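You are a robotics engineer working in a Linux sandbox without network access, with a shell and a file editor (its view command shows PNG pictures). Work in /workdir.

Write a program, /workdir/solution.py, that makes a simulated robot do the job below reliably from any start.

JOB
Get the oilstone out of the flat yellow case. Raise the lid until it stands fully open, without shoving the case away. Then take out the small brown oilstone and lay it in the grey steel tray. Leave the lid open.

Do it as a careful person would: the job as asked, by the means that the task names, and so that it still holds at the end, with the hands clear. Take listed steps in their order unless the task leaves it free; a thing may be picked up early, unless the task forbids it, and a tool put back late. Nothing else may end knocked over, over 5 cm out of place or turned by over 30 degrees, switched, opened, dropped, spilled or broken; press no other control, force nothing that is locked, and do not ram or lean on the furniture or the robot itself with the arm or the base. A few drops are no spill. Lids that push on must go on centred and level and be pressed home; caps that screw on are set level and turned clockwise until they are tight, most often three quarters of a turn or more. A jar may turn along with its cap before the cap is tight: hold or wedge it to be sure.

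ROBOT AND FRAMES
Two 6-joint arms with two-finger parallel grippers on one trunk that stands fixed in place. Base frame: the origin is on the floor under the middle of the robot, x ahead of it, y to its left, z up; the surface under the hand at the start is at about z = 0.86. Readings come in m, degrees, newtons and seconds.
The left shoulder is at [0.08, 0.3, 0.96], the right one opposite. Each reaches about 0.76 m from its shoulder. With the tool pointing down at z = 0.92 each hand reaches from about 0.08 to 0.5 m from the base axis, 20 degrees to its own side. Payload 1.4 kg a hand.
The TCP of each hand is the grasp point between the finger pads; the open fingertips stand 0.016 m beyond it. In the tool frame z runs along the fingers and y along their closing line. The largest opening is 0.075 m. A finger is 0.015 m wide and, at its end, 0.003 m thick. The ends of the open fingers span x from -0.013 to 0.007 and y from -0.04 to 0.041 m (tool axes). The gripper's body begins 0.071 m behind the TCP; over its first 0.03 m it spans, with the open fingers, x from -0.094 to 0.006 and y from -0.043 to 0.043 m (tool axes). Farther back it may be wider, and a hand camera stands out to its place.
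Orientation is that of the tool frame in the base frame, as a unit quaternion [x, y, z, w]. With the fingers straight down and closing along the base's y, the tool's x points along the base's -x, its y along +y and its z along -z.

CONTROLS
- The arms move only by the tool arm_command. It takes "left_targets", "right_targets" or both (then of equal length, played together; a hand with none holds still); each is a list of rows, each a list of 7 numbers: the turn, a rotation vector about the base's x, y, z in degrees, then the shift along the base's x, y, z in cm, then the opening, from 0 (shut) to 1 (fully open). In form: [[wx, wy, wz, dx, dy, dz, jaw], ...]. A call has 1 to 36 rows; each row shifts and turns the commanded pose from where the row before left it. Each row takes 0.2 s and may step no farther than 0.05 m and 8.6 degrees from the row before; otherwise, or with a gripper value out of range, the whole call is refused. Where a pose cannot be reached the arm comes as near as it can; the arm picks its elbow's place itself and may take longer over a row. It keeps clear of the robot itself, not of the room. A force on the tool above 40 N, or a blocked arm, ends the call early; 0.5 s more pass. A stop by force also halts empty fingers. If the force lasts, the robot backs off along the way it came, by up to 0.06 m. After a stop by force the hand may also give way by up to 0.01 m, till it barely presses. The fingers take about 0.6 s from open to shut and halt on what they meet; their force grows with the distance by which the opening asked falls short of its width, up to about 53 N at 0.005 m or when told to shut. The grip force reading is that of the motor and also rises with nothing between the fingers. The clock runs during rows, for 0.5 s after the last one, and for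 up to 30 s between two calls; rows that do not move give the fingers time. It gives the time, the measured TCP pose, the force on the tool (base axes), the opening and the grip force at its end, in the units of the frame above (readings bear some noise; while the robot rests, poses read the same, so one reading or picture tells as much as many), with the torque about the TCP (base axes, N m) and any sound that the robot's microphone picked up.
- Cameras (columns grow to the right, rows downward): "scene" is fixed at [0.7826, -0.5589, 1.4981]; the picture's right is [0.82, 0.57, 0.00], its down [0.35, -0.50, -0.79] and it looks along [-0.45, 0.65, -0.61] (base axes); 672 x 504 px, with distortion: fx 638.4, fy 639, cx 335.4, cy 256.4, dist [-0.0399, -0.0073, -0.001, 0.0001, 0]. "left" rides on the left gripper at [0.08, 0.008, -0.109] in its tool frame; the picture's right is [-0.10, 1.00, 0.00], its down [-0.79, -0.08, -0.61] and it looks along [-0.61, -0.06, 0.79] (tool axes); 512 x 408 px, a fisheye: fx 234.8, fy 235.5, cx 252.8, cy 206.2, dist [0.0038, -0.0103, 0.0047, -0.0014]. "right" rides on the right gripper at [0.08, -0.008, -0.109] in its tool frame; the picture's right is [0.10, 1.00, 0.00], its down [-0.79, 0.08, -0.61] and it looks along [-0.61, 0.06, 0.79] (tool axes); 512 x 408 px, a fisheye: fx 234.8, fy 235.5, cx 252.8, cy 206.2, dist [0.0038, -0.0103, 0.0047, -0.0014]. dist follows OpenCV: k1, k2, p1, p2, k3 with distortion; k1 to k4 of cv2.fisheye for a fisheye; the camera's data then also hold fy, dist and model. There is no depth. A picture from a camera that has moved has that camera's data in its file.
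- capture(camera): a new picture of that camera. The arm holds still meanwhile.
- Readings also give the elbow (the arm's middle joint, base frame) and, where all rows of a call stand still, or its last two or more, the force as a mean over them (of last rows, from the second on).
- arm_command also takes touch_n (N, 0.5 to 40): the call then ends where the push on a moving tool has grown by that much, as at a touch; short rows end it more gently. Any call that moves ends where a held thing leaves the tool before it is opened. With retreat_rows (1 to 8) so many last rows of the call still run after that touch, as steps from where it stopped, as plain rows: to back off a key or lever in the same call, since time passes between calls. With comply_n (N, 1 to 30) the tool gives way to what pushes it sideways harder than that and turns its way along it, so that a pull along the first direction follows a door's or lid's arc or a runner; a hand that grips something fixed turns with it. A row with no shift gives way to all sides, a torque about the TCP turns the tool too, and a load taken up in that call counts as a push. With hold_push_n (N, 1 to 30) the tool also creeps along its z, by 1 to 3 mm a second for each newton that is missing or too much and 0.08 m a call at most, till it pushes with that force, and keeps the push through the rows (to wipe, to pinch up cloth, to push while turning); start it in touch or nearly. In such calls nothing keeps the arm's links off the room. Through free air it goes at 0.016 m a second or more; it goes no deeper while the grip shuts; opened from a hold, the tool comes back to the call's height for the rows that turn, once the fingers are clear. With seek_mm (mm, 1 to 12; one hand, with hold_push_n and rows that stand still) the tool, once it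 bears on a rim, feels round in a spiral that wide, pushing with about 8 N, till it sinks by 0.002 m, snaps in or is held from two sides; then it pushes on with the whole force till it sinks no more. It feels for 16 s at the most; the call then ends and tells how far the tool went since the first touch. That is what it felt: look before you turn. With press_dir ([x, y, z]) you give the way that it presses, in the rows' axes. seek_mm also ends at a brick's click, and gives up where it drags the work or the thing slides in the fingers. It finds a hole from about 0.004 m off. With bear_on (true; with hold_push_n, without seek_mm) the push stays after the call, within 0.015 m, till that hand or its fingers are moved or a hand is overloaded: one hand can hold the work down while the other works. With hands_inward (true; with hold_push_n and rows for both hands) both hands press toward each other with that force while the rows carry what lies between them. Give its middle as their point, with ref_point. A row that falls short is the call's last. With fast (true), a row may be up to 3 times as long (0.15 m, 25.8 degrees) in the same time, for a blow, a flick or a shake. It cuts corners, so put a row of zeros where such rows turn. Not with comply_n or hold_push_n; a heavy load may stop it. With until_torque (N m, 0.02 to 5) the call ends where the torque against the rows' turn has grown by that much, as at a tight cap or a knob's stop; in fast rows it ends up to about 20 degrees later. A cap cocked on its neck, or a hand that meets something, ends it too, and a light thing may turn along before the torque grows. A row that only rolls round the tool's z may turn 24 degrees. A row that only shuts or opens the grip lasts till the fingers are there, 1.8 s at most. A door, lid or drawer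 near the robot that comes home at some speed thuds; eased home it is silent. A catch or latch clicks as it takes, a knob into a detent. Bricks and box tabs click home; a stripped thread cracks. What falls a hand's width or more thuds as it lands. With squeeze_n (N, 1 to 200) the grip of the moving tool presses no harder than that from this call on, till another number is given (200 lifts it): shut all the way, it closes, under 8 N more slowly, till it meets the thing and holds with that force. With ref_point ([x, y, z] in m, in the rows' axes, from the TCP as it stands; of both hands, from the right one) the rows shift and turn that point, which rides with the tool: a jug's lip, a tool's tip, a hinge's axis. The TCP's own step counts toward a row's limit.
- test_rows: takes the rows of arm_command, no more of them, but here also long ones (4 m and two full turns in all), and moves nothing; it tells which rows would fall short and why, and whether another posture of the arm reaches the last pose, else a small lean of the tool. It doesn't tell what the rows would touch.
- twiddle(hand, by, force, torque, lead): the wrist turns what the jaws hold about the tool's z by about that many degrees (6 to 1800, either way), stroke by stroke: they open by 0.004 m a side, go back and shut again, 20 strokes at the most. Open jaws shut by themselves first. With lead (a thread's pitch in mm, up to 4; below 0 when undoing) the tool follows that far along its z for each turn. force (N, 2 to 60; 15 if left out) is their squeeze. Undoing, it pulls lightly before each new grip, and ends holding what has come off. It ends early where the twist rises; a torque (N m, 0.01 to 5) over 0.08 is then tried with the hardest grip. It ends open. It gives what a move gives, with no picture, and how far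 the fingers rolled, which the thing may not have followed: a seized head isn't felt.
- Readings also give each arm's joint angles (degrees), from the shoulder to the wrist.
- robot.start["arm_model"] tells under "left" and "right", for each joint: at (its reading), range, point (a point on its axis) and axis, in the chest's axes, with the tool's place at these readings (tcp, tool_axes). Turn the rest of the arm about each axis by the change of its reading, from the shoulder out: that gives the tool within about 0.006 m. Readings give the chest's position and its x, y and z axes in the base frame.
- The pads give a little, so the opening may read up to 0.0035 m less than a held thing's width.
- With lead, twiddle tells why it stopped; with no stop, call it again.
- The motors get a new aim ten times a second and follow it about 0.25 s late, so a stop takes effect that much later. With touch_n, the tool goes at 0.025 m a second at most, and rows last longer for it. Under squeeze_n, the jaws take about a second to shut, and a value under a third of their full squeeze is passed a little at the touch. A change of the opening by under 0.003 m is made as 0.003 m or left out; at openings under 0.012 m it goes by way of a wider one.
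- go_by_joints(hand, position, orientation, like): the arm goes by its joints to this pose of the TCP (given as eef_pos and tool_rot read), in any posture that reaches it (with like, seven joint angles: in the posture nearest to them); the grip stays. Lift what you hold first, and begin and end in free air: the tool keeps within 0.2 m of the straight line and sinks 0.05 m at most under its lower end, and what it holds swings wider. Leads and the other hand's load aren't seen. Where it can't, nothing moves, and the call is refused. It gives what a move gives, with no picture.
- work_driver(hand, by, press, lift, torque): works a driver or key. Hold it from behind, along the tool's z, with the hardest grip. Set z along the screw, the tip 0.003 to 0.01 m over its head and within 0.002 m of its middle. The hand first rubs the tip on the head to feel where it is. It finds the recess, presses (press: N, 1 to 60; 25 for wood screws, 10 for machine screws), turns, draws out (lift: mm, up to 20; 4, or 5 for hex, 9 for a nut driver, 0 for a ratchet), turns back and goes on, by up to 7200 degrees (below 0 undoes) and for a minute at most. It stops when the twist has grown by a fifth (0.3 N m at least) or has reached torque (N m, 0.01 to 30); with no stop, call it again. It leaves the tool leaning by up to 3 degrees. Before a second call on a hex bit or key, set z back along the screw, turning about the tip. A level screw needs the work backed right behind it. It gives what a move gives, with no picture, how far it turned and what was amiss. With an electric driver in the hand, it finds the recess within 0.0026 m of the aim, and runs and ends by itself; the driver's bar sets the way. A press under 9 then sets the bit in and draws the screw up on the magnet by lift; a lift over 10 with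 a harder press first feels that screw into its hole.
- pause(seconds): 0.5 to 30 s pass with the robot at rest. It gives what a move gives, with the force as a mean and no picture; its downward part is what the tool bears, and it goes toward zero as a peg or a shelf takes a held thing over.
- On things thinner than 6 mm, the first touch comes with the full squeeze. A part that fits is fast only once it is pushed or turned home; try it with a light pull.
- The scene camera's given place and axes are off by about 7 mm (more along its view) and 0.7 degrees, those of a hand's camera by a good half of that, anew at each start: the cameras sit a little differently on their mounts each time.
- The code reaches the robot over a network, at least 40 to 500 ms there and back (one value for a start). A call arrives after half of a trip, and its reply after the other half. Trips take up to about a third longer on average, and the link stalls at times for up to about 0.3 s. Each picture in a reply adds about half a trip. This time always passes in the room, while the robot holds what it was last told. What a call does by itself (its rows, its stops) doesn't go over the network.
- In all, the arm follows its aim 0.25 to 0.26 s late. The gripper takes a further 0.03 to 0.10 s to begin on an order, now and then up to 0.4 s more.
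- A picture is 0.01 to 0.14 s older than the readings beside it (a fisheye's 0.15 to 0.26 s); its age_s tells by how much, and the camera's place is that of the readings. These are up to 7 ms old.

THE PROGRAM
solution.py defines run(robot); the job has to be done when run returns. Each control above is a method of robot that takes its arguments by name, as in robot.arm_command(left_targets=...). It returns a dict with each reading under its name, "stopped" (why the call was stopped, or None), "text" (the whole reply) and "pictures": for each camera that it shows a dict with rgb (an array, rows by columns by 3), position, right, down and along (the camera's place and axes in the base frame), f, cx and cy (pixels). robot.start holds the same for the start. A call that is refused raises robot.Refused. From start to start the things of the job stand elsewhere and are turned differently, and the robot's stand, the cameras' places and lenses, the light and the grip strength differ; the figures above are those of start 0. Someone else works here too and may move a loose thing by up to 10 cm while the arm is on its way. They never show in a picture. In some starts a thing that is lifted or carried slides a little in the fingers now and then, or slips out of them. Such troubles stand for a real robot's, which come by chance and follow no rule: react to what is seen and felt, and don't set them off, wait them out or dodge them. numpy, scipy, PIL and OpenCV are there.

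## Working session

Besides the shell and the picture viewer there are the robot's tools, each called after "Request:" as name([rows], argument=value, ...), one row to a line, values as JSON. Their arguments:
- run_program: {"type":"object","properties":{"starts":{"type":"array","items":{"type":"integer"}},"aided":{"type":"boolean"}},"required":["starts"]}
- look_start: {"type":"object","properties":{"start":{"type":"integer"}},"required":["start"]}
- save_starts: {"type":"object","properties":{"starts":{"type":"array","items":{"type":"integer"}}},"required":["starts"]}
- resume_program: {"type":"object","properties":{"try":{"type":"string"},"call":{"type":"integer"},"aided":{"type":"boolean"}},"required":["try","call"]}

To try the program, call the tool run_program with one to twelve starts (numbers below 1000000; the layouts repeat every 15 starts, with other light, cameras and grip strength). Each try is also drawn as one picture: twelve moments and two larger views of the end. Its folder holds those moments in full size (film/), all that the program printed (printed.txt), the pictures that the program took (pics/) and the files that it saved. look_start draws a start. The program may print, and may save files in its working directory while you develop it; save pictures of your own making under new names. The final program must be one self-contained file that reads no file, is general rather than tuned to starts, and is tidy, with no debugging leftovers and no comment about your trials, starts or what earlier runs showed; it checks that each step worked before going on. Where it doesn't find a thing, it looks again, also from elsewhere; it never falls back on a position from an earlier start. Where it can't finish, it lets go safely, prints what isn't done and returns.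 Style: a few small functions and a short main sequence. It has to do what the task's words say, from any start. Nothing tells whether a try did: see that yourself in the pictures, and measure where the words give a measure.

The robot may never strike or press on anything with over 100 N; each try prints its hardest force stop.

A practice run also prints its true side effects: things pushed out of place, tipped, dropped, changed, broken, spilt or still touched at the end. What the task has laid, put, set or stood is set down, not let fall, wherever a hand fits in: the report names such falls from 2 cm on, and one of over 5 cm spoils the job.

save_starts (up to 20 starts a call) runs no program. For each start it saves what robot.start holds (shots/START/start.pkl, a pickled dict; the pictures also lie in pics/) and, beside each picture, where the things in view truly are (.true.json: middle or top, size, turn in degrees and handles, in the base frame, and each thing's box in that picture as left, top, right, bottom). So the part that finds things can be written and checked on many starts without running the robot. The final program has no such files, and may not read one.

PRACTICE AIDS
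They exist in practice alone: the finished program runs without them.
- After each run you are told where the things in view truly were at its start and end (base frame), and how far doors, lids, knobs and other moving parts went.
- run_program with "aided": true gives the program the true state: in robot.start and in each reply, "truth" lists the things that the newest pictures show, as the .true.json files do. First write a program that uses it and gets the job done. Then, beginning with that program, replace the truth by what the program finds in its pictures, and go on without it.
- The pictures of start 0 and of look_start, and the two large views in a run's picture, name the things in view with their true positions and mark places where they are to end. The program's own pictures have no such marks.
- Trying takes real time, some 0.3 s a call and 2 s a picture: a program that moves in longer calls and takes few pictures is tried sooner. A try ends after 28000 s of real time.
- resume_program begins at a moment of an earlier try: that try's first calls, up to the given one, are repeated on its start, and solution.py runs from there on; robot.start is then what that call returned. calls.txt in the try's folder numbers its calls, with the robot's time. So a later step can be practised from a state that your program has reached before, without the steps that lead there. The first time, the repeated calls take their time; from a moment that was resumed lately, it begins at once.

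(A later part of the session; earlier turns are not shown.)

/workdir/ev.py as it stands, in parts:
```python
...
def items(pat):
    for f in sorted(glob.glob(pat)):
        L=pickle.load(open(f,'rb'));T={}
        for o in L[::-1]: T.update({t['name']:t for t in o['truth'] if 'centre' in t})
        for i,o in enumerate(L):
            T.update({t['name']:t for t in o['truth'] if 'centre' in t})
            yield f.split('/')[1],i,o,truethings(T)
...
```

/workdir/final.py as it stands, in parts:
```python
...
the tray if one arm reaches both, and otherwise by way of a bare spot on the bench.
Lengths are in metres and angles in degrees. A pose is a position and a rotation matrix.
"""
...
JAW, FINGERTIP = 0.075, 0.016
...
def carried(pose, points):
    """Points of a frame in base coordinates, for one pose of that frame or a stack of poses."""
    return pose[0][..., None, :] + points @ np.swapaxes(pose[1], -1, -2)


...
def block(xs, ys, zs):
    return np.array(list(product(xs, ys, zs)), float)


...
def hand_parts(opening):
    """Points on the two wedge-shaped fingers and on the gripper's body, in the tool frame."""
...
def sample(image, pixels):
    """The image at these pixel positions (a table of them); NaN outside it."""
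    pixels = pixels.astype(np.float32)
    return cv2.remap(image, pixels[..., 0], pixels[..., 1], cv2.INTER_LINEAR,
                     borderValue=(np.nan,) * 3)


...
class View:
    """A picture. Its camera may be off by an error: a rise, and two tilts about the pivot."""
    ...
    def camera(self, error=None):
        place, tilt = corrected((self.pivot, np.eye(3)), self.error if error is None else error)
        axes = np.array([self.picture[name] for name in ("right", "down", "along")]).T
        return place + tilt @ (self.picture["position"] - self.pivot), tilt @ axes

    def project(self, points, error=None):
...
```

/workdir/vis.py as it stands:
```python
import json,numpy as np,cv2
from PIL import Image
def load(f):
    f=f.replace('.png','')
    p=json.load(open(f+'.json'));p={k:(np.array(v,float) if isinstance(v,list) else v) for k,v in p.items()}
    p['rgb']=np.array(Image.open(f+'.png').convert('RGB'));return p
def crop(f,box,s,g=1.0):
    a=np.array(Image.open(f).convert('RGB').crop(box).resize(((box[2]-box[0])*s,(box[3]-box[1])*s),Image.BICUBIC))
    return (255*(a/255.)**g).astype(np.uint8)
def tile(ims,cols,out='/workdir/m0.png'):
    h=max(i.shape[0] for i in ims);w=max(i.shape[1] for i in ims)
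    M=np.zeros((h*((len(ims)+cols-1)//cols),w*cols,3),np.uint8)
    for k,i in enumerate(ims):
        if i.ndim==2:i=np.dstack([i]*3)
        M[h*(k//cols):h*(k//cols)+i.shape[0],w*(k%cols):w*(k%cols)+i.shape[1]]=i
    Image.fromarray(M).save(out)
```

```bash
cd /workdir && python summ.py '013*'; sed -n 1,60p runs/013_start23/log.txt | cut -c1-220
```

```text
013_start1 lid |pick r36 [50]off1 slid15 rel(r4 a19) || lag lid 14 case 0/0 [107, 107] t0.76#17 c0.68#8 s0.77#12
013_start4 lid |pick r30 [51]off2 slid16 rel(r0 a0) |pick l30 [80]off2 rel(r4 a1) || lag lid 15 case 0/0 [110, 112] t0.66#26 c0.61#8 s0.50#25
013_start17 lid |pick r36 [54]off4 rel(r0 a0) |pick l30 [82]off1 rel(r4 a1) || lag lid 15 case 0/0 [108, 108] t0.64#26 c0.63#8 s0.50#25
013_start19 lid lid |pick r36 [73]off2 slid13 rel(r0 a6) |pick l30 [103]off4 rel(r4 a1) || lag lid 15 case 0/0 [107, 108] t0.65#34 c0.60#8 s0.56#33
013_start21 lid |pick r36 [52]off7 slid15 rel(r4 a1) || lag lid 14 case 1/0 [109, 109] t0.73#16 c0.59#8 s0.75#11
013_start23 lid lid lid lid lid lid || lag lid 9 case 0/0 [] t0.82#3 c0.57#16
013_start25 lid |pick r41 [50]off3 rel(r0 a0) |pick l36 [80]off1 rel(r4 a3) || lag lid 16 case 0/0 [107, 108] t0.69#28 c0.62#8 s0.52#27
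013_start33 lid |pick r41 [51]off2 rel(r4 a2) || lag lid 13 case 0/0 [108, 108] t0.72#18 c0.63#8 s0.76#12
013_start35 lid |pick r41 [49]off5 rel(r4 a3) || lag lid 12 case 0/0 [109, 108] t0.64#19 c0.56#8 s0.73#12
013_start42 lid |pick r36 |drag r ![55]n away from a wall first |pick r36 |drag r ![72]n away from a wall first |pick r30 |drag r ![90]n away from a wall first |pick r41 [105]off9 rel(r4 a1) || lag lid 15 case 6/6 [110, 110] t0.70#41 c0.62#8 s0.66#20
[1]    l 8 pose [0.395 0.298 0.11 ] [ 1. -0. -0.] lag [-1. -0. -5.] slack 8.4 open 0.0751 case(0.520 -0.150 0 a-0 r0.000) stone(0.520 -0.150 -90 a0 r0.004)
[2]    l 7 pose [0.301 0.3   0.221] [-34.  -8. -12.] lag [ 1. -0.  0.] slack 21.0 open 0.0751 case(0.520 -0.150 0 a-0 r0.000) stone(0.520 -0.150 -90 a0 r0.004)
[3]    r 8 pose [ 0.395 -0.3    0.108] [ 1. -0.  1.] lag [-1. -0. -7.] slack 8.1 open 0.0751 case(0.520 -0.150 0 a-0 r0.000) stone(0.520 -0.150 -90 a0 r0.004)
[4]    r 7 pose [ 0.3   -0.299  0.221] [-34.   8.  12.] lag [-0.  1.  0.] slack 21.0 open 0.0751 case(0.520 -0.150 0 a-0 r0.000) stone(0.520 -0.150 -90 a0 r0.004)
[7] see#0 wide tray(0.544 0.189 -22 a0 r0.000) true tray(0.539 0.170 159 a0 r0.000) err [-1.3  0.1 -0.6] [0.82, 0.37, 0.32, 0.01]
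[7] see#1 wide tray(0.544 0.156 -20 a0 r0.000) true tray(0.539 0.170 159 a0 r0.000) err [ 2.5 -3.8 -1.3] [0.74, 0.17]
[7] see#2 wide tray(0.548 0.168 -25 a0 r0.000) true tray(0.539 0.170 159 a0 r0.000) err [ 0.7 -0.9 -2.4] [0.81, 0.47, 0.38, 0.24]
[8]    l 10 pose [0.496 0.2   0.142] [-25.  -1.  -0.] lag [0. 0. 2.] slack 27.8 open 0.0751 case(0.520 -0.150 0 a-0 r0.000) stone(0.520 -0.150 -90 a0 r0.004)
[9] see#3  tray(0.537 0.164 -22 a0 r0.000) true tray(0.539 0.170 159 a0 r0.000) err [ 5.5 -1.8 -0.9] [0.82, 0.82, 0.4]
[10]    l 10 pose [0.302 0.3   0.22 ] [-34.  -9. -12.] lag [ 2. -0. -0.] slack 21.3 open 0.0751 case(0.520 -0.150 0 a-0 r0.000) stone(0.520 -0.150 -90 a0 r0.004)
[13] see#4 wide case(0.519 -0.144 -0 a0 r0.000) true case(0.520 -0.150 0 a-0 r0.000) err [-11.3  -0.2  -0.2] [0.88, 0.83, 0.39, 0.39, 0.35]
[13] see#5 wide case(0.514 -0.154 -1 a0 r0.000) true case(0.520 -0.150 0 a-0 r0.000) err [ 5.9 -1.4 -0.6] [0.81, 0.8, 0.81, 0.5, 0.37]
[13] see#6 wide case(0.511 -0.158 -4 a0 r0.000) true case(0.520 -0.150 0 a-0 r0.000) err [ 3.9 -1.1 -1.7] [0.8, 0.79, 0.78, 0.41, 0.34]
[14]    r 13 pose [ 0.429 -0.144  0.141] [-60. -20.  78.] lag [-0. -1.  1.] slack 51.3 open 0.0751 case(0.520 -0.150 0 a-0 r0.000) stone(0.520 -0.150 -90 a0 r0.004)
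[15] see#7  case(0.516 -0.165 -1 a0 r0.000) true case(0.520 -0.150 0 a-0 r0.000) err [ 4.3 -1.5 -1. ] [0.66, 0.64, 0.64, 0.64, 0.41]
[15] >> raise_lid
[16]    r 4 pose [ 0.428 -0.163  0.067] [-61. -19.  80.] lag [1. 1. 3.] slack 51.0 open 0.0751 case(0.520 -0.150 0 a-0 r0.000) stone(0.520 -0.150 -90 a0 r0.004)
[17] see#8  case(0.515 -0.167 -2 a0 r0.000) true case(0.520 -0.150 0 a-0 r0.000) err [ 2.5 -1.3 -1.3] [0.63, 0.63, 0.63, 0.62, 0.61]
[18]    r 5 pose [ 0.451 -0.165  0.061] [-61. -18.  80.] lag [-2.  1. -0.] slack 50.1 open 0.0751 case(0.520 -0.150 0 a-0 r0.000) stone(0.520 -0.150 -90 a0 r0.004)
[19]    r 1 pose [ 0.456 -0.166  0.063] [-61. -18.  80.] lag [-1.  0.  0.] slack 49.8 open 0.0751 case(0.520 -0.150 0 a-0 r0.000) stone(0.520 -0.150 -90 a0 r0.004)
[20]    r 3 pose [ 0.454 -0.167  0.069] [-60. -19.  80.] lag [-2. -1. -7.] slack 49.9 open 0.0751 case(0.520 -0.150 0 a-0 r0.000) stone(0.520 -0.150 -90 a0 r0.004)
[21]    r 3 pose [ 0.456 -0.165  0.082] [-60. -19.  80.] lag [-2. -1. -7.] slack 50.0 open 0.0751 case(0.520 -0.150 0 a-0 r0.000) stone(0.520 -0.150 -90 a0 r0.004)
[22]    r 3 pose [ 0.458 -0.164  0.095] [-60. -19.  80.] lag [-2. -0. -7.] slack 49.9 open 0.0751 case(0.520 -0.150 0 a-0 r0.000) stone(0.520 -0.150 -90 a0 r0.004)
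[23]    r 3 pose [ 0.46  -0.164  0.108] [-60. -19.  80.] lag [-1.  0. -8.] slack 49.6 open 0.0751 case(0.520 -0.150 0 a-0 r0.000) stone(0.520 -0.150 -90 a0 r0.004)
[24]    r 3 pose [ 0.463 -0.165  0.121] [-60. -19.  80.] lag [-2.  0. -8.] slack 49.3 open 0.0751 case(0.520 -0.150 0 a-0 r0.000) stone(0.520 -0.150 -90 a0 r0.004)
[25]    r 3 pose [ 0.469 -0.164  0.133] [-60. -18.  80.] lag [-2.  1. -8.] slack 48.9 open 0.0751 case(0.520 -0.150 0 a-0 r0.000) stone(0.520 -0.150 -90 a0 r0.004)
[26]    r 3 pose [ 0.476 -0.166  0.145] [-60. -18.  80.] lag [-1.  0. -8.] slack 48.4 open 0.0751 case(0.520 -0.150 0 a-0 r0.000) stone(0.520 -0.150 -90 a0 r0.004)
[27]    r 3 pose [ 0.485 -0.166  0.161] [-61. -18.  80.] lag [-2.  1. -2.] slack 47.9 open 0.0751 case(0.520 -0.150 0 a-0 r0.000) stone(0.520 -0.150 -90 a0 r0.004)
[28]    r 3 pose [ 0.498 -0.167  0.168] [-61. -17.  81.] lag [-1.  1. -0.] slack 47.0 open 0.0751 case(0.520 -0.150 0 a-0 r0.000) stone(0.520 -0.150 -90 a0 r0.004)
[29]    r 4 pose [ 0.516 -0.167  0.179] [-61. -16.  81.] lag [-2.  2. -0.] slack 46.0 open 0.0751 case(0.520 -0.150 0 a-0 r0.000) stone(0.520 -0.150 -90 a0 r0.004)
[30]    r 4 pose [ 0.535 -0.17   0.188] [-61. -16.  81.] lag [-2.  0.  0.] slack 45.0 open 0.0751 case(0.520 -0.150 0 a-0 r0.000) stone(0.520 -0.150 -90 a0 r0.004)
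[31]    r 4 pose [ 0.556 -0.169  0.191] [-62. -15.  82.] lag [-2.  1.  1.] slack 44.2 open 0.0751 case(0.520 -0.150 0 a-0 r0.000) stone(0.520 -0.150 -90 a0 r0.004)
[32]    r 4 pose [ 0.576 -0.169  0.189] [-62. -15.  82.] lag [-2.  2.  1.] slack 43.3 open 0.0751 case(0.520 -0.150 0 a-0 r0.000) stone(0.520 -0.150 -90 a0 r0.004)
[33]    r 4 pose [ 0.596 -0.171  0.189] [-62. -14.  82.] lag [-2.  2.  2.] slack 42.6 open 0.0751 case(0.520 -0.150 0 a-0 r0.000) stone(0.520 -0.150 -90 a0 r0.004)
[34]    r 4 pose [ 0.615 -0.172  0.184] [-62. -14.  82.] lag [-2.  2.  2.] slack 42.0 open 0.0751 case(0.520 -0.150 0 a-0 r0.000) stone(0.520 -0.150 -90 a0 r0.004)
[35]    r 5 pose [ 0.59  -0.172  0.176] [-60. -14.  83.] lag [ 3.  1. -6.] slack 42.9 open 0.0751 case(0.520 -0.150 0 a-0 r0.000) stone(0.520 -0.150 -90 a0 r0.004)
[36]    r 7 pose [ 0.429 -0.162  0.137] [-60. -20.  79.] lag [ 4.  1. -3.] slack 52.7 open 0.0751 case(0.520 -0.150 0 a-0 r0.000) stone(0.520 -0.150 -90 a0 r0.004)
[37] see#9  case(0.516 -0.164 -1 a0 r0.000) true case(0.520 -0.150 0 a-0 r0.000) err [ 1.9 -1.  -1.5] [0.72, 0.44, 0.39, 0.38, 0.38]
[37] >> raise_lid
[38]    r 4 pose [ 0.426 -0.161  0.065] [-60. -19.  79.] lag [-1.  2.  1.] slack 51.5 open 0.0751 case(0.520 -0.150 0 a-0 r0.000) stone(0.520 -0.150 -90 a0 r0.004)
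[39] see#10  case(0.515 -0.167 -3 a0 r0.000) true case(0.520 -0.150 0 a-0 r0.000) err [ 1.7 -1.1 -1.2] [0.6, 0.6, 0.57, 0.41, 0.32]
[40]    r 5 pose [ 0.451 -0.167  0.062] [-60. -19.  80.] lag [-3. -0. -1.] slack 50.2 open 0.0751 case(0.520 -0.150 0 a-0 r0.000) stone(0.520 -0.150 -90 a0 r0.004)
[41]    r 1 pose [ 0.455 -0.164  0.065] [-60. -19.  79.] lag [-2.  1.  0.] slack 50.1 open 0.0751 case(0.520 -0.150 0 a-0 r0.000) stone(0.520 -0.150 -90 a0 r0.004)
[42]    r 3 pose [ 0.456 -0.165  0.071] [-60. -19.  80.] lag [-2.  0. -7.] slack 50.0 open 0.0751 case(0.520 -0.150 0 a-0 r0.000) stone(0.520 -0.150 -90 a0 r0.004)
[43]    r 3 pose [ 0.457 -0.164  0.083] [-60. -19.  80.] lag [-1.  1. -8.] slack 50.1 open 0.0751 case(0.520 -0.150 0 a-0 r0.000) stone(0.520 -0.150 -90 a0 r0.004)
[44]    r 3 pose [ 0.457 -0.165  0.096] [-60. -19.  80.] lag [-1.  1. -8.] slack 49.9 open 0.0751 case(0.520 -0.150 0 a-0 r0.000) stone(0.520 -0.150 -90 a0 r0.004)
[45]    r 3 pose [ 0.461 -0.165  0.11 ] [-60. -19.  80.] lag [-0.  1. -7.] slack 49.7 open 0.0751 case(0.520 -0.150 0 a-0 r0.000) stone(0.520 -0.150 -90 a0 r0.004)
[46]    r 3 pose [ 0.464 -0.165  0.122] [-60. -19.  80.] lag [-1.  1. -8.] slack 49.5 open 0.0751 case(0.520 -0.150 0 a-0 r0.000) stone(0.520 -0.150 -90 a0 r0.004)
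[47]    r 3 pose [ 0.469 -0.165  0.133] [-60. -18.  80.] lag [-0.  1. -9.] slack 49.1 open 0.0751 case(0.520 -0.150 0 a-0 r0.000) stone(0.520 -0.150 -90 a0 r0.004)
[48]    r 3 pose [ 0.476 -0.165  0.146] [-60. -18.  80.] lag [ 0.  1. -7.] slack 48.6 open 0.0751 case(0.520 -0.150 0 a-0 r0.000) stone(0.520 -0.150 -90 a0 r0.004)
[49]    r 3 pose [ 0.485 -0.166  0.161] [-61. -18.  80.] lag [-1.  1. -2.] slack 47.9 open 0.0751 case(0.520 -0.150 0 a-0 r0.000) stone(0.520 -0.150 -90 a0 r0.004)
[50]    r 3 pose [ 0.498 -0.167  0.169] [-61. -17.  80.] lag [-1.  1.  0.] slack 47.1 open 0.0751 case(0.520 -0.150 0 a-0 r0.000) stone(0.520 -0.150 -90 a0 r0.004)
[51]    r 4 pose [ 0.516 -0.167  0.179] [-61. -16.  81.] lag [-1.  1. -1.] slack 46.1 open 0.0751 case(0.520 -0.150 0 a-0 r0.000) stone(0.520 -0.150 -90 a0 r0.004)
[52]    r 4 pose [ 0.536 -0.169  0.188] [-61. -16.  81.] lag [-0.  1. -0.] slack 45.1 open 0.0751 case(0.520 -0.150 0 a-0 r0.000) stone(0.520 -0.150 -90 a0 r0.004)
[53]    r 4 pose [ 0.557 -0.17   0.191] [-62. -15.  82.] lag [-1.  1.  1.] slack 44.2 open 0.0751 case(0.520 -0.150 0 a-0 r0.000) stone(0.520 -0.150 -90 a0 r0.004)
[54]    r 4 pose [ 0.577 -0.171  0.189] [-62. -15.  82.] lag [-0.  1.  1.] slack 43.4 open 0.0751 case(0.520 -0.150 0 a-0 r0.000) stone(0.520 -0.150 -90 a0 r0.004)
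[55]    r 4 pose [ 0.597 -0.171  0.189] [-62. -14.  82.] lag [-0.  1.  2.] slack 42.7 open 0.0751 case(0.520 -0.150 0 a-0 r0.000) stone(0.520 -0.150 -90 a0 r0.004)
[56]    r 4 pose [ 0.615 -0.172  0.183] [-62. -14.  82.] lag [-1.  1.  1.] slack 42.1 open 0.0751 case(0.520 -0.150 0 a-0 r0.000) stone(0.520 -0.150 -90 a0 r0.004)
[57]    r 5 pose [ 0.59  -0.172  0.175] [-60. -14.  83.] lag [ 4.  0. -7.] slack 43.0 open 0.0751 case(0.520 -0.150 0 a-0 r0.000) stone(0.520 -0.150 -90 a0 r0.004)
[58]    r 7 pose [ 0.43  -0.162  0.137] [-60. -20.  79.] lag [ 5.  2. -3.] slack 52.3 open 0.0751 case(0.520 -0.150 0 a-0 r0.000) stone(0.520 -0.150 -90 a0 r0.004)
```

View /workdir/runs/013_start23/film.png

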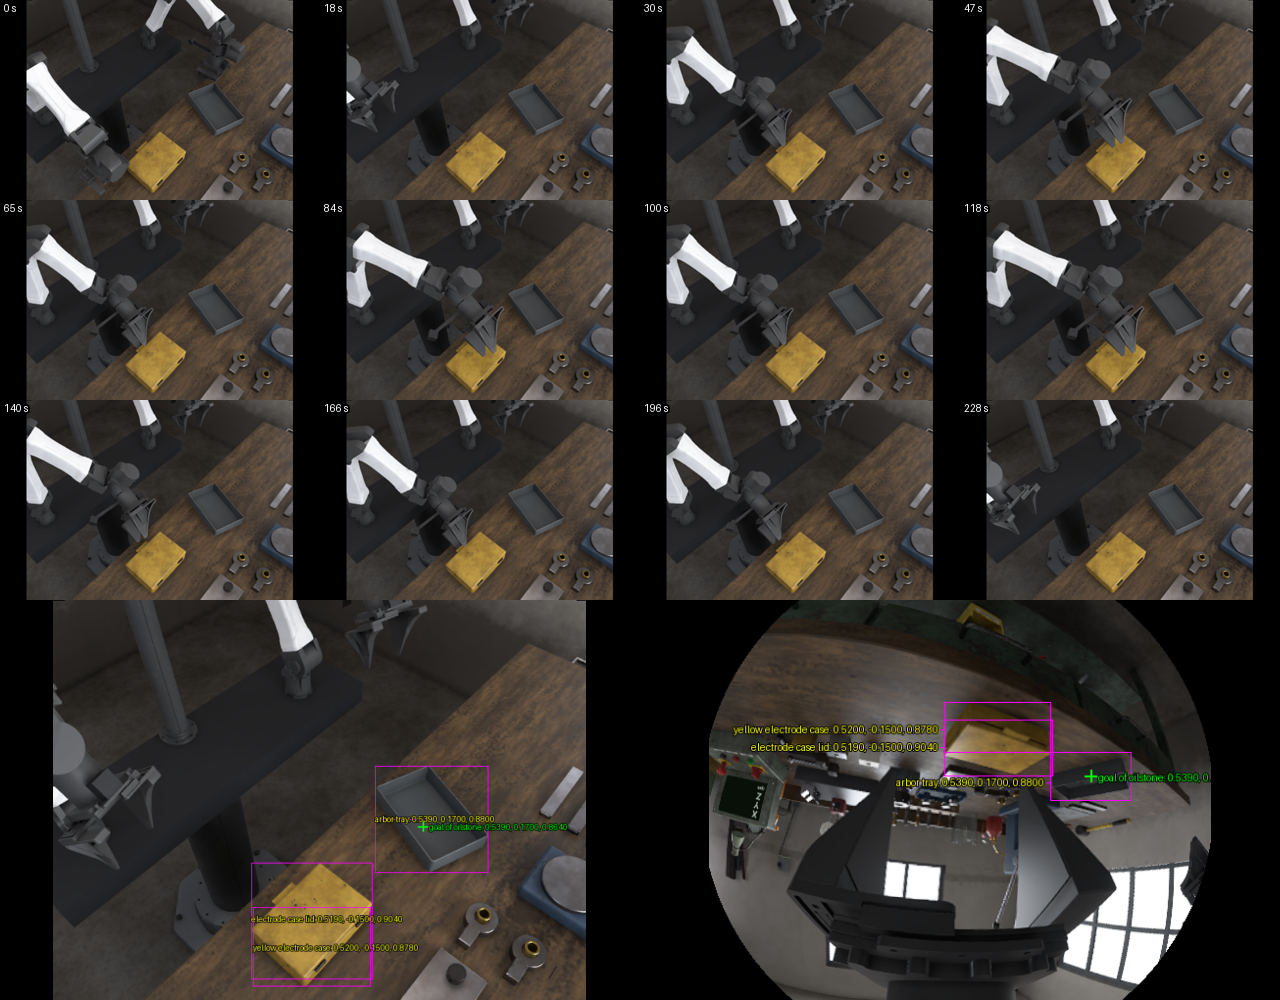

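```bash
cd /workdir && cat show.py; cat maps.py | head -30; python show.py 013_start23 7 8; grep -n "see#8\|see#10" runs/013_start19/log.txt | cut -c1-200; sed -n 18,26p runs/013_start19/log.txt | cut -c1-150;  sed -n 43,50p runs/013_start19/log.txt | cut -c1-150
```

```text
import pickle,sys
from final import *
from vis import tile
def load(run): return pickle.load(open(f'/workdir/runs/{run}/log.pkl','rb'))
def mkview(e): return View(e['picture'],e['pivot'],e['doubt'],e['error'],e['covered'])
def things(e): return {k:Thing(*t) for k,t in e['things'].items()}
def draw(view,thing,error,label='',others={}):
    im=(255*(view.rgb.clip(0,255)/255)**.7).astype(np.uint8)
    im[np.isnan(view.maps['case'])]//=2
    if thing is not None:
        for q in outline(view,thing,error,obstacles(o for o in others.values() if o.kind!=thing.kind))[1]: cv2.circle(im,tuple(np.round(q).astype(int).tolist()),0,(0,255,255),-1)
    cv2.putText(im,label,(2,im.shape[0]-6),0,.5,(255,255,0));return cv2.resize(im,(512,408))
if __name__=='__main__':
    ims=[]
    for a in sys.argv[1:]:
        if '_' in a: run=a;L=load(a);continue
        e=L[int(a)];q,t,err=e['result'][0] if e['result'] else (0,None,None)
        ims.append(draw(mkview(e),t and Thing(*t),err,f'{run} #{a} q{q:.2f}',things(e)))
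    tile(ims,min(3,len(ims)))
from show import *
ims=[]
for a in sys.argv[1:]:
    if '_' in a: run=a;L=load(a);continue
    e=L[int(a)];v=mkview(e);T=things(e)
    r=sightings(v,Thing(*e['last']),e['radius'],T.values(),e['swing'])[0];t=r.thing
    m=np.dstack([(np.nan_to_num(v.maps['brown' if t.rise else t.kind],nan=.3)*255).astype(np.uint8)]*3)
    w,p,n=outline(v,t,r.error,obstacles(o for o in T.values() if o.kind!=t.kind));off,sh=find_edges(v,'brown' if t.rise else t.kind,p,n,3)
    c=np.clip(p[p[:,0]>0].mean(0),[100,100],[412,308]).astype(int) if t.kind=='stone' else np.array([256,204]);h=100 if t.kind=='stone' else 204;s=180/h
    for im in (v.rgb.clip(0,255).astype(np.uint8),m):
        im=cv2.resize(im[c[1]-h:c[1]+h,c[0]-h:c[0]+h],(360,360))
        for q,k in zip((p+off[:,None]*n-c+h+.5)*s-.5,sh):
            if np.isfinite(k): cv2.circle(im,tuple(np.round(q).astype(int).tolist()),1,(0,255,0) if k>.2 else (255,0,0),-1)
        cv2.putText(im,'%s #%s %.2f'%(run,a,r.quality),(2,350),0,.5,(255,255,0));ims.append(im)
tile(ims,4)
18:[17] see#8  case(0.512 -0.147 -2 a0 r0.000) true case(0.520 -0.150 0 a-0 r0.000) err [-15.2  -0.6   1.1] [0.6, 0.6, 0.6, 0.6, 0.6]
42:[39] see#10  case(0.513 -0.148 -1 a0 r0.000) true case(0.520 -0.150 0 a-0 r0.000) err [-11.3  -2.2   1.6] [0.6, 0.6, 0.6, 0.6, 0.6]
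[17] see#8  case(0.512 -0.147 -2 a0 r0.000) true case(0.520 -0.150 0 a-0 r0.000) err [-15.2  -0.6   1.1] [0.6, 0.6, 0.6, 0.6, 0.6]
[18]    r 5 pose [ 0.45  -0.145  0.061] [-60. -20.  78.] lag [-2.  1. -0.] slack 50.1 open 0.0750 case(0.520 -0.150 0 a-0 r0.000) stone(0.520 -0.150 -
[19]    r 1 pose [ 0.452 -0.146  0.063] [-60. -20.  78.] lag [-2.  0.  0.] slack 49.9 open 0.0750 case(0.520 -0.150 0 a-0 r0.000) stone(0.520 -0.150 -
[20]    r 3 pose [ 0.452 -0.146  0.07 ] [-59. -20.  79.] lag [-2. -0. -7.] slack 49.8 open 0.0750 case(0.520 -0.150 0 a-0 r0.000) stone(0.520 -0.150 -
[21]    r 3 pose [ 0.451 -0.147  0.078] [-58. -20.  79.] lag [ -4.  -1. -12.] slack 49.8 open 0.0750 case(0.520 -0.150 0 a2 r0.000) stone(0.520 -0.150
[22]    r 3 pose [ 0.454 -0.146  0.09 ] [-58. -20.  79.] lag [ -5.  -2. -13.] slack 49.7 open 0.0750 case(0.520 -0.150 0 a8 r0.000) stone(0.520 -0.150
[23]    r 3 pose [ 0.457 -0.144  0.104] [-58. -20.  79.] lag [ -4.  -2. -12.] slack 49.6 open 0.0750 case(0.520 -0.150 0 a14 r0.000) stone(0.520 -0.15
[24]    r 3 pose [ 0.461 -0.144  0.117] [-59. -20.  79.] lag [ -3.  -1. -12.] slack 49.3 open 0.0750 case(0.520 -0.150 0 a20 r0.000) stone(0.520 -0.15
[25]    r 3 pose [ 0.466 -0.145  0.13 ] [-59. -20.  79.] lag [ -3.   0. -11.] slack 48.9 open 0.0750 case(0.520 -0.150 0 a25 r0.000) stone(0.520 -0.15
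[40]    r 5 pose [ 0.449 -0.149  0.059] [-60. -19.  79.] lag [-3. -1. -0.] slack 49.8 open 0.0750 case(0.520 -0.150 0 a-0 r0.000) stone(0.520 -0.150 -
[41]    r 1 pose [ 0.453 -0.147  0.064] [-60. -19.  79.] lag [-2. -0.  1.] slack 49.6 open 0.0750 case(0.520 -0.150 0 a-0 r0.000) stone(0.520 -0.150 -
[42]    r 3 pose [ 0.454 -0.148  0.069] [-60. -19.  79.] lag [-2. -0. -7.] slack 49.6 open 0.0750 case(0.520 -0.150 0 a-0 r0.000) stone(0.520 -0.150 -
[43]    r 3 pose [ 0.453 -0.148  0.079] [-59. -19.  80.] lag [ -4.  -2. -11.] slack 49.6 open 0.0750 case(0.520 -0.150 0 a1 r0.000) stone(0.520 -0.150
[44]    r 3 pose [ 0.454 -0.147  0.089] [-58. -19.  80.] lag [ -5.  -2. -13.] slack 49.6 open 0.0750 case(0.520 -0.150 0 a6 r0.000) stone(0.520 -0.150
[45]    r 3 pose [ 0.458 -0.146  0.101] [-58. -19.  80.] lag [ -5.  -2. -14.] slack 49.4 open 0.0750 case(0.520 -0.150 0 a11 r0.000) stone(0.520 -0.15
[46]    r 3 pose [ 0.461 -0.145  0.116] [-59. -19.  80.] lag [ -4.  -1. -13.] slack 49.2 open 0.0750 case(0.520 -0.150 0 a17 r0.000) stone(0.520 -0.15
[47]    r 3 pose [ 0.466 -0.146  0.129] [-59. -19.  80.] lag [ -3.   0. -12.] slack 48.8 open 0.0750 case(0.520 -0.150 0 a23 r0.000) stone(0.520 -0.15
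```

View /workdir/m0.png

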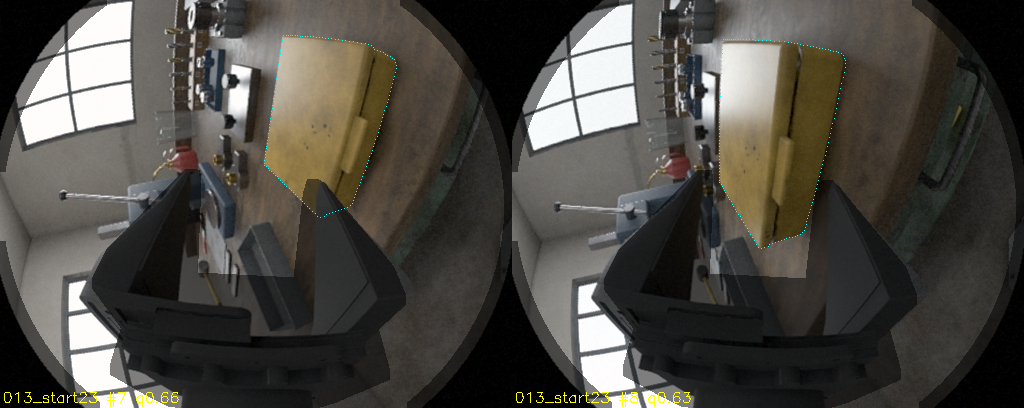

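```bash
cd /workdir && cat vis.py; cat > fing.py <<'E'
import pickle,glob,sys
from final import *
from vis import tile
def tool_of(e):
    # recover tool frame from covered points
    cov=e['covered']; op=np.linalg.norm(cov[0][0]-cov[1][0])
    A=np.vstack(hand_parts(op)); B=np.vstack(cov[:3])-e['pivot']
    R=Rotation.align_vectors(B,A)[0].as_matrix(); return (e['pivot'],R),op
def load(run): return pickle.load(open(f'/workdir/runs/{run}/log.pkl','rb'))
if __name__=='__main__':
    ims=[]
    for run,i in (('013_start23',8),('013_start42',8),('013_start19',8),('013_start1',8)):
        e=load(run)[i];v=View(e['picture'],e['pivot'],e['doubt']);T,op=tool_of(e)
        im=(255*(v.rgb.clip(0,255)/255)**.6).astype(np.uint8)
        s=3;im=cv2.resize(im[150:300,140:370],None,fx=s,fy=s,interpolation=cv2.INTER_CUBIC)
        for p in v.project(carried(T,np.vstack(hand_parts(op)[:2]))): cv2.circle(im,tuple(np.round((p-[140,150]+.5)*s-.5).astype(int).tolist()),1,(0,255,255),-1)
        cv2.putText(im,run,(2,440),0,.6,(255,255,0));ims.append(im)
        print(run,(e['picture']['position']-T[0])@T[1],op)
    tile(ims,2)
E
python fing.py
```

```text
import json,numpy as np,cv2
from PIL import Image
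def load(f):
    f=f.replace('.png','')
    p=json.load(open(f+'.json'));p={k:(np.array(v,float) if isinstance(v,list) else v) for k,v in p.items()}
    p['rgb']=np.array(Image.open(f+'.png').convert('RGB'));return p
def crop(f,box,s,g=1.0):
    a=np.array(Image.open(f).convert('RGB').crop(box).resize(((box[2]-box[0])*s,(box[3]-box[1])*s),Image.BICUBIC))
    return (255*(a/255.)**g).astype(np.uint8)
def tile(ims,cols,out='/workdir/m0.png'):
    h=max(i.shape[0] for i in ims);w=max(i.shape[1] for i in ims)
    M=np.zeros((h*((len(ims)+cols-1)//cols),w*cols,3),np.uint8)
    for k,i in enumerate(ims):
        if i.ndim==2:i=np.dstack([i]*3)
        M[h*(k//cols):h*(k//cols)+i.shape[0],w*(k%cols):w*(k%cols)+i.shape[1]]=i
    Image.fromarray(M).save(out)
013_start23 [ 0.08007908 -0.00845932 -0.10930408] 0.0751
013_start42 [ 0.08032788 -0.00853142 -0.10881643] 0.07490000000000001
013_start19 [ 0.07983463 -0.00860393 -0.10921252] 0.075
013_start1 [ 0.08017627 -0.00845039 -0.10926855] 0.07489999999999998
```

View /workdir/m0.png

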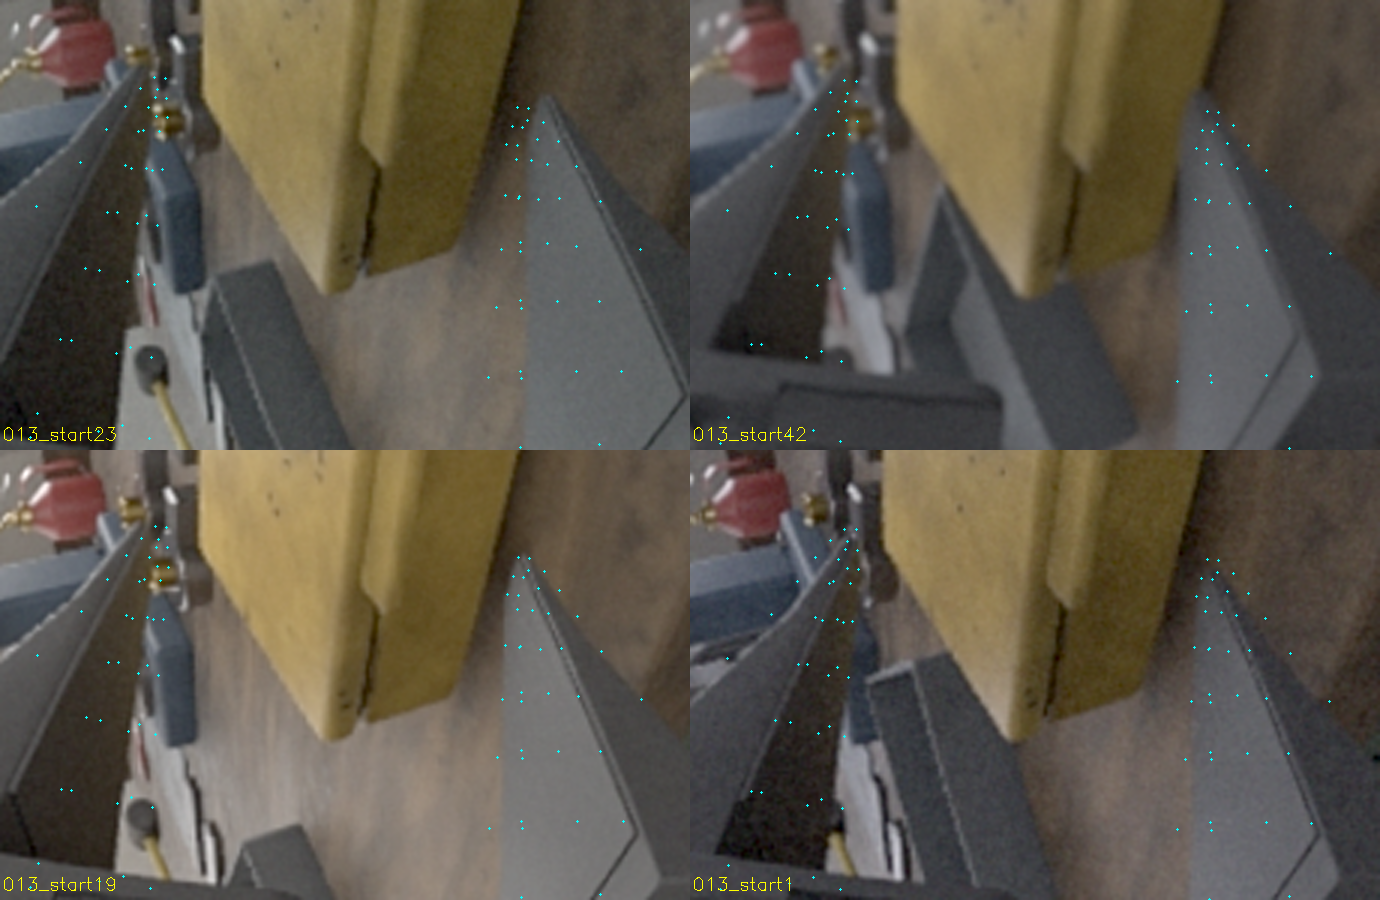

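```bash
cd /workdir && cat > fing2.py <<'E'
from fing import *
import os
# collect open-jaw pictures per (start, side)
D={}
for d in sorted(glob.glob('runs/0*_start*/log.pkl')):
    run=d.split('/')[1];st=int(run.split('start')[1])
    try: L=load(run)
    except Exception as ex: continue
    seen=set();cur={}
    for e in L:
        try:
            if not len(e['covered']) or id(e['picture']) in seen: continue
            seen.add(id(e['picture']))
            T,op=tool_of(e)
        except Exception as ex: continue
        if op<.07: continue
        c=(e['picture']['position']-T[0])@T[1]
        if abs(c[0]-.08)>.002 or abs(c[2]+.109)>.002: continue
        cur.setdefault((st,'left' if c[1]>0 else 'right'),[]).append((e['picture'],T,op))
    D.update(cur)
print(len(D),[(k,len(v)) for k,v in sorted(D.items())])
pickle.dump(D,open('fing.pkl','wb'))
ims=[]
for k in ((1,'right'),(21,'right')):
    G=0
    for p,T,op in D[k]:
        g=cv2.GaussianBlur(np.sqrt(np.float32(p['rgb'])),(0,0),.7)
        G=G+g/len(D[k])
    ims.append(cv2.resize((G*22).clip(0,255).astype(np.uint8)[150:408,60:450],None,fx=2,fy=2,interpolation=cv2.INTER_CUBIC))
tile(ims,2)
E
python fing2.py
```

```text
66 [((0, 'left'), 4), ((0, 'right'), 11), ((1, 'left'), 4), ((1, 'right'), 7), ((2, 'left'), 4), ((2, 'right'), 18), ((3, 'left'), 4), ((3, 'right'), 11), ((4, 'left'), 5), ((4, 'right'), 7), ((5, 'left'), 4), ((5, 'right'), 8), ((6, 'left'), 4), ((6, 'right'), 11), ((7, 'left'), 2), ((7, 'right'), 4), ((8, 'left'), 5), ((8, 'right'), 10), ((9, 'left'), 5), ((9, 'right'), 8), ((10, 'left'), 3), ((10, 'right'), 11), ((11, 'left'), 4), ((11, 'right'), 9), ((12, 'left'), 5), ((12, 'right'), 7), ((13, 'left'), 5), ((13, 'right'), 7), ((14, 'left'), 5), ((14, 'right'), 9), ((15, 'left'), 4), ((15, 'right'),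 7), ((16, 'left'), 4), ((16, 'right'), 7), ((17, 'left'), 5), ((17, 'right'), 7), ((18, 'left'), 4), ((18, 'right'), 7), ((19, 'left'), 5), ((19, 'right'), 9), ((20, 'left'), 4), ((20, 'right'), 7), ((21, 'left'), 3), ((21, 'right'), 8), ((22, 'left'), 3), ((22, 'right'), 7), ((23, 'left'), 3), ((23, 'right'), 14), ((24, 'left'), 4), ((24, 'right'), 7), ((25, 'left'), 4), ((25, 'right'), 8), ((26, 'left'), 4), ((26, 'right'), 7), ((27, 'left'), 4), ((27, 'right'), 7), ((28, 'left'), 4), ((28, 'right'), 7), ((29, 'left'), 6), ((29, 'right'), 9), ((33, 'left'), 4), ((33, 'right'), 7), ((35, 'left'), 4), ((35, 'right'), 7), ((42, 'left'), 4), ((42, 'right'), 10)]
```

View /workdir/m0.png

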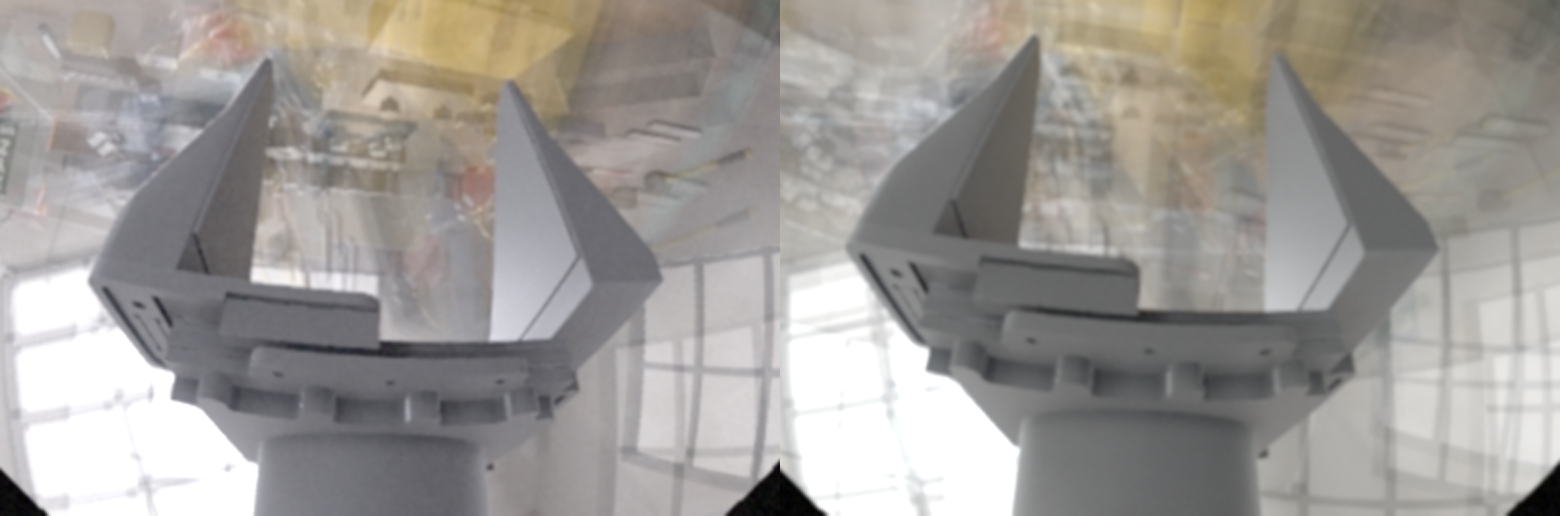

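```bash
cd /workdir && cat > fing3.py <<'E'
from fing import *
from scipy.optimize import minimize
from multiprocessing import Pool
cv2.setNumThreads(1)
D=pickle.load(open('fing.pkl','rb'))
class V(View):
    def __init__(s,p,T): s.picture,s.pivot,s.error,s.T=p,T[0],np.zeros(3),T; s.rgb=cv2.GaussianBlur(np.sqrt(np.float32(p['rgb'])),(0,0),1); s.ax=s.camera()[1]
VS={k:[V(p,T) for p,T,op in v[:6]] for k,v in D.items()}
def edges(m):
    # inner: x at z=.006 and z=-.025 ; outer: thickness at z=.012, -.022
    e=np.linspace([(m[0],0,.008),(.006,m[2],.012)],[(m[1],0,-.02),(.006,m[3],-.02)],12,axis=1)+[0,JAW/2,0]
    return np.vstack([e,e*[1,-1,1]])
def score(v,E,offs):
    s=[sample(v.rgb,v.project(carried(v.T,E.reshape(-1,3)+[0,d,0])-(offs@v.ax.T)[:,None])) for d in(-.001,.001)]
    c=np.linalg.norm((s[0]-s[1]).reshape(len(offs),8,-1,3).mean(2),axis=2)
    return np.sqrt(c).sum(1)
t=np.linspace(-.01,.01,21);G=block(t,t,2*t)
def est(a):
    k,m=a;E=edges(m);S=np.array([score(v,E,G) for v in VS[k]])
    o=G[S.sum(0).argmax()]
    r=minimize(lambda x:-sum(score(v,E,x[None]/1000)[0] for v in VS[k]),o*1000,method='Nelder-Mead',options=dict(xatol=.05,fatol=.01,initial_simplex=np.vstack([o*1000,o*1000+np.eye(3)])))
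    return r.x,-r.fun/len(VS[k]),G[S.argmax(1)]*1000,G[S.cumsum(0).argmax(1)]*1000
if __name__=='__main__':
    np.set_printoptions(suppress=True,precision=1,linewidth=200)
    m=np.array(eval(sys.argv[1]))/1000;K=sorted(D)
    for it in range(int(sys.argv[2])):
        with Pool() as P: R=P.map(est,[(k,m) for k in K])
        O=np.array([r[0] for r in R]);side=np.array([k[1]=='left' for k in K])
        print('m',m*1000,'score %.2f'%np.mean([r[1] for r in R]),'mean',O.mean(0),'L',O[side].mean(0),'R',O[~side].mean(0),'sd',O.std(0),flush=True)
        if it==int(sys.argv[2])-1: break
        O=O-O.mean(0)
        m=minimize(lambda x:-sum(score(v,edges(x/1000),o[None]/1000)[0] for k,o in zip(K,O) for v in VS[k][:3]),m*1000,method='Nelder-Mead',options=dict(xatol=.05,fatol=.5,initial_simplex=np.vstack([m*1000,m*1000+np.diag([3,3,1,1])]))).x/1000
    for n in range(3):
        d=np.array([r[3][min(n,len(r[3])-1)]-r[0] for r in R]);print('first',n+1,'rms',np.sqrt((d**2).mean(0)),'max',abs(d).max(0))
    print(' '.join(f'{k[0]}{k[1][0]}{r[0]}' for k,r in zip(K,R) if k[1]=='right'))
    pickle.dump((m,dict(zip(K,R))),open('fing3.pkl','wb'))
E
nproc; time python fing3.py "[-14,-40,2.5,9]" 4
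```

```text
2
m [-14.  -40.    2.5   9. ] score 12.30 mean [ 1.  -2.   4.9] L [ 1.4 -1.6  4.9] R [ 0.6 -2.4  5. ] sd [2.9 2.7 4.9]
m [-14.8 -33.8   2.7   8.9] score 12.56 mean [ 1.  -0.9  2.1] L [ 1.3 -0.5  2.2] R [ 0.6 -1.2  1.9] sd [2.9 2.7 4.8]
m [-18.4 -31.4   2.6   8.8] score 12.46 mean [ 1.  -0.9  2.3] L [ 1.3 -0.6  2.5] R [ 0.6 -1.1  2. ] sd [2.9 2.7 4.8]
m [-15.4 -32.6   2.6   8.9] score 12.58 mean [ 1.  -0.7  1.8] L [ 1.3 -0.4  2. ] R [ 0.6 -1.1  1.6] sd [2.9 2.7 4.8]
first 1 rms [0.9 2.2 4.4] max [ 5.  12.  23.9]
first 2 rms [0.4 2.  2.4] max [ 1.  12.  12.7]
first 3 rms [0.4 0.8 1.6] max [ 1.   4.5 10.1]
0r[ 2.1 -3.3  3.6] 1r[ 0.  -2.5 -1.3] 2r[-1.6 -3.6  1.5] 3r[-1.  -1.4 -4.4] 4r[ 1.8 -1.6  4.4] 5r[2.6 1.4 4.7] 6r[-2.3 -3.8 -4.1] 7r[ 1.2 -0.4  1. ] 8r[ 2.7  1.1 -0.3] 9r[ 1.2 -0.4  4. ] 10r[ 2.1  2.  -4.3] 11r[ 1.1 -0.9 -2. ] 12r[ 6.6 -0.4  3.6] 13r[-6.3  0.6  1.1] 14r[-2.4  1.5 -0.5] 15r[0.5 1.5 8.1] 16r[ 4.  -4.   5.1] 17r[-1.6  4.1  2.3] 18r[-6.  -7.6 -4. ] 19r[ 1.7 -1.5  6.5] 20r[ 0.9 -3.4  2.8] 21r[3.4 4.  1.8] 22r[2.5 3.8 6.1] 23r[-0.9 -0.7 15.6] 24r[ 0.3 -0.3  2.2] 25r[ 2.  -6.7 -2.5] 26r[-2.   2.9 -3.9] 27r[-0.5 -2.7 -4.2] 28r[-0.2 -2.9  7.4] 29r[-0.9  0.2  1.7] 33r[ 2.7 -5.7 -1.2] 35r[ 4.9 -6.6  7.2] 42r[ 2.3  2.3 -4.1]
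real	1m26.557s
user	2m2.679s
sys	0m31.966s
```

```bash
cd /workdir && cat > fing4.py <<'E'
from fing3 import *
m,R=pickle.load(open('fing3.pkl','rb'))
bad=sorted(R,key=lambda k:-np.linalg.norm(R[k][3][min(2,len(R[k][3])-1)]-R[k][0]))[:3]
ims=[]
for k in [(23,'right'),(42,'right'),(1,'right')]+bad:
    v=VS[k][0];im=np.mean([w.rgb for w in VS[k]],0);s=2
    im=cv2.resize((im*24).clip(0,255).astype(np.uint8)[150:320,110:400],None,fx=s,fy=s,interpolation=cv2.INTER_CUBIC)
    for p in v.project(carried(v.T,edges(m).reshape(-1,3))-v.ax@R[k][0]/1000): cv2.circle(im,tuple(np.round((p-[110,150]+.5)*s-.5).astype(int).tolist()),1,(255,0,0),-1)
    cv2.putText(im,str(k),(2,330),0,.6,(255,255,0));ims.append(im);print(k,R[k][2].round(0).tolist())
tile(ims,2)
E
python fing4.py
```

```text
(23, 'right') [[-1.0, 0.0, 16.0], [-1.0, 0.0, 16.0], [0.0, -10.0, 18.0], [0.0, -2.0, 14.0], [1.0, -2.0, 12.0], [0.0, -2.0, 14.0]]
(42, 'right') [[2.0, 3.0, -4.0], [2.0, 3.0, -4.0], [4.0, 0.0, -6.0], [3.0, -1.0, -2.0], [2.0, 1.0, -4.0], [3.0, 3.0, -6.0]]
(1, 'right') [[0.0, 3.0, -14.0], [0.0, 3.0, -14.0], [-1.0, -4.0, -2.0], [1.0, -6.0, -2.0], [0.0, -2.0, -2.0], [1.0, -3.0, -2.0]]
(15, 'right') [[0.0, 6.0, -2.0], [0.0, 6.0, -2.0], [1.0, -10.0, 12.0], [0.0, 0.0, 10.0], [1.0, -10.0, 14.0], [1.0, 2.0, 8.0]]
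(26, 'right') [[3.0, -2.0, 20.0], [-2.0, 2.0, -2.0], [-1.0, 3.0, -12.0], [-2.0, -9.0, 0.0], [-3.0, 4.0, -10.0], [-2.0, 2.0, -4.0]]
(35, 'right') [[5.0, -7.0, 8.0], [5.0, -7.0, 8.0], [6.0, -9.0, 6.0], [5.0, -4.0, 6.0], [5.0, -6.0, 6.0], [5.0, -4.0, 4.0]]
```

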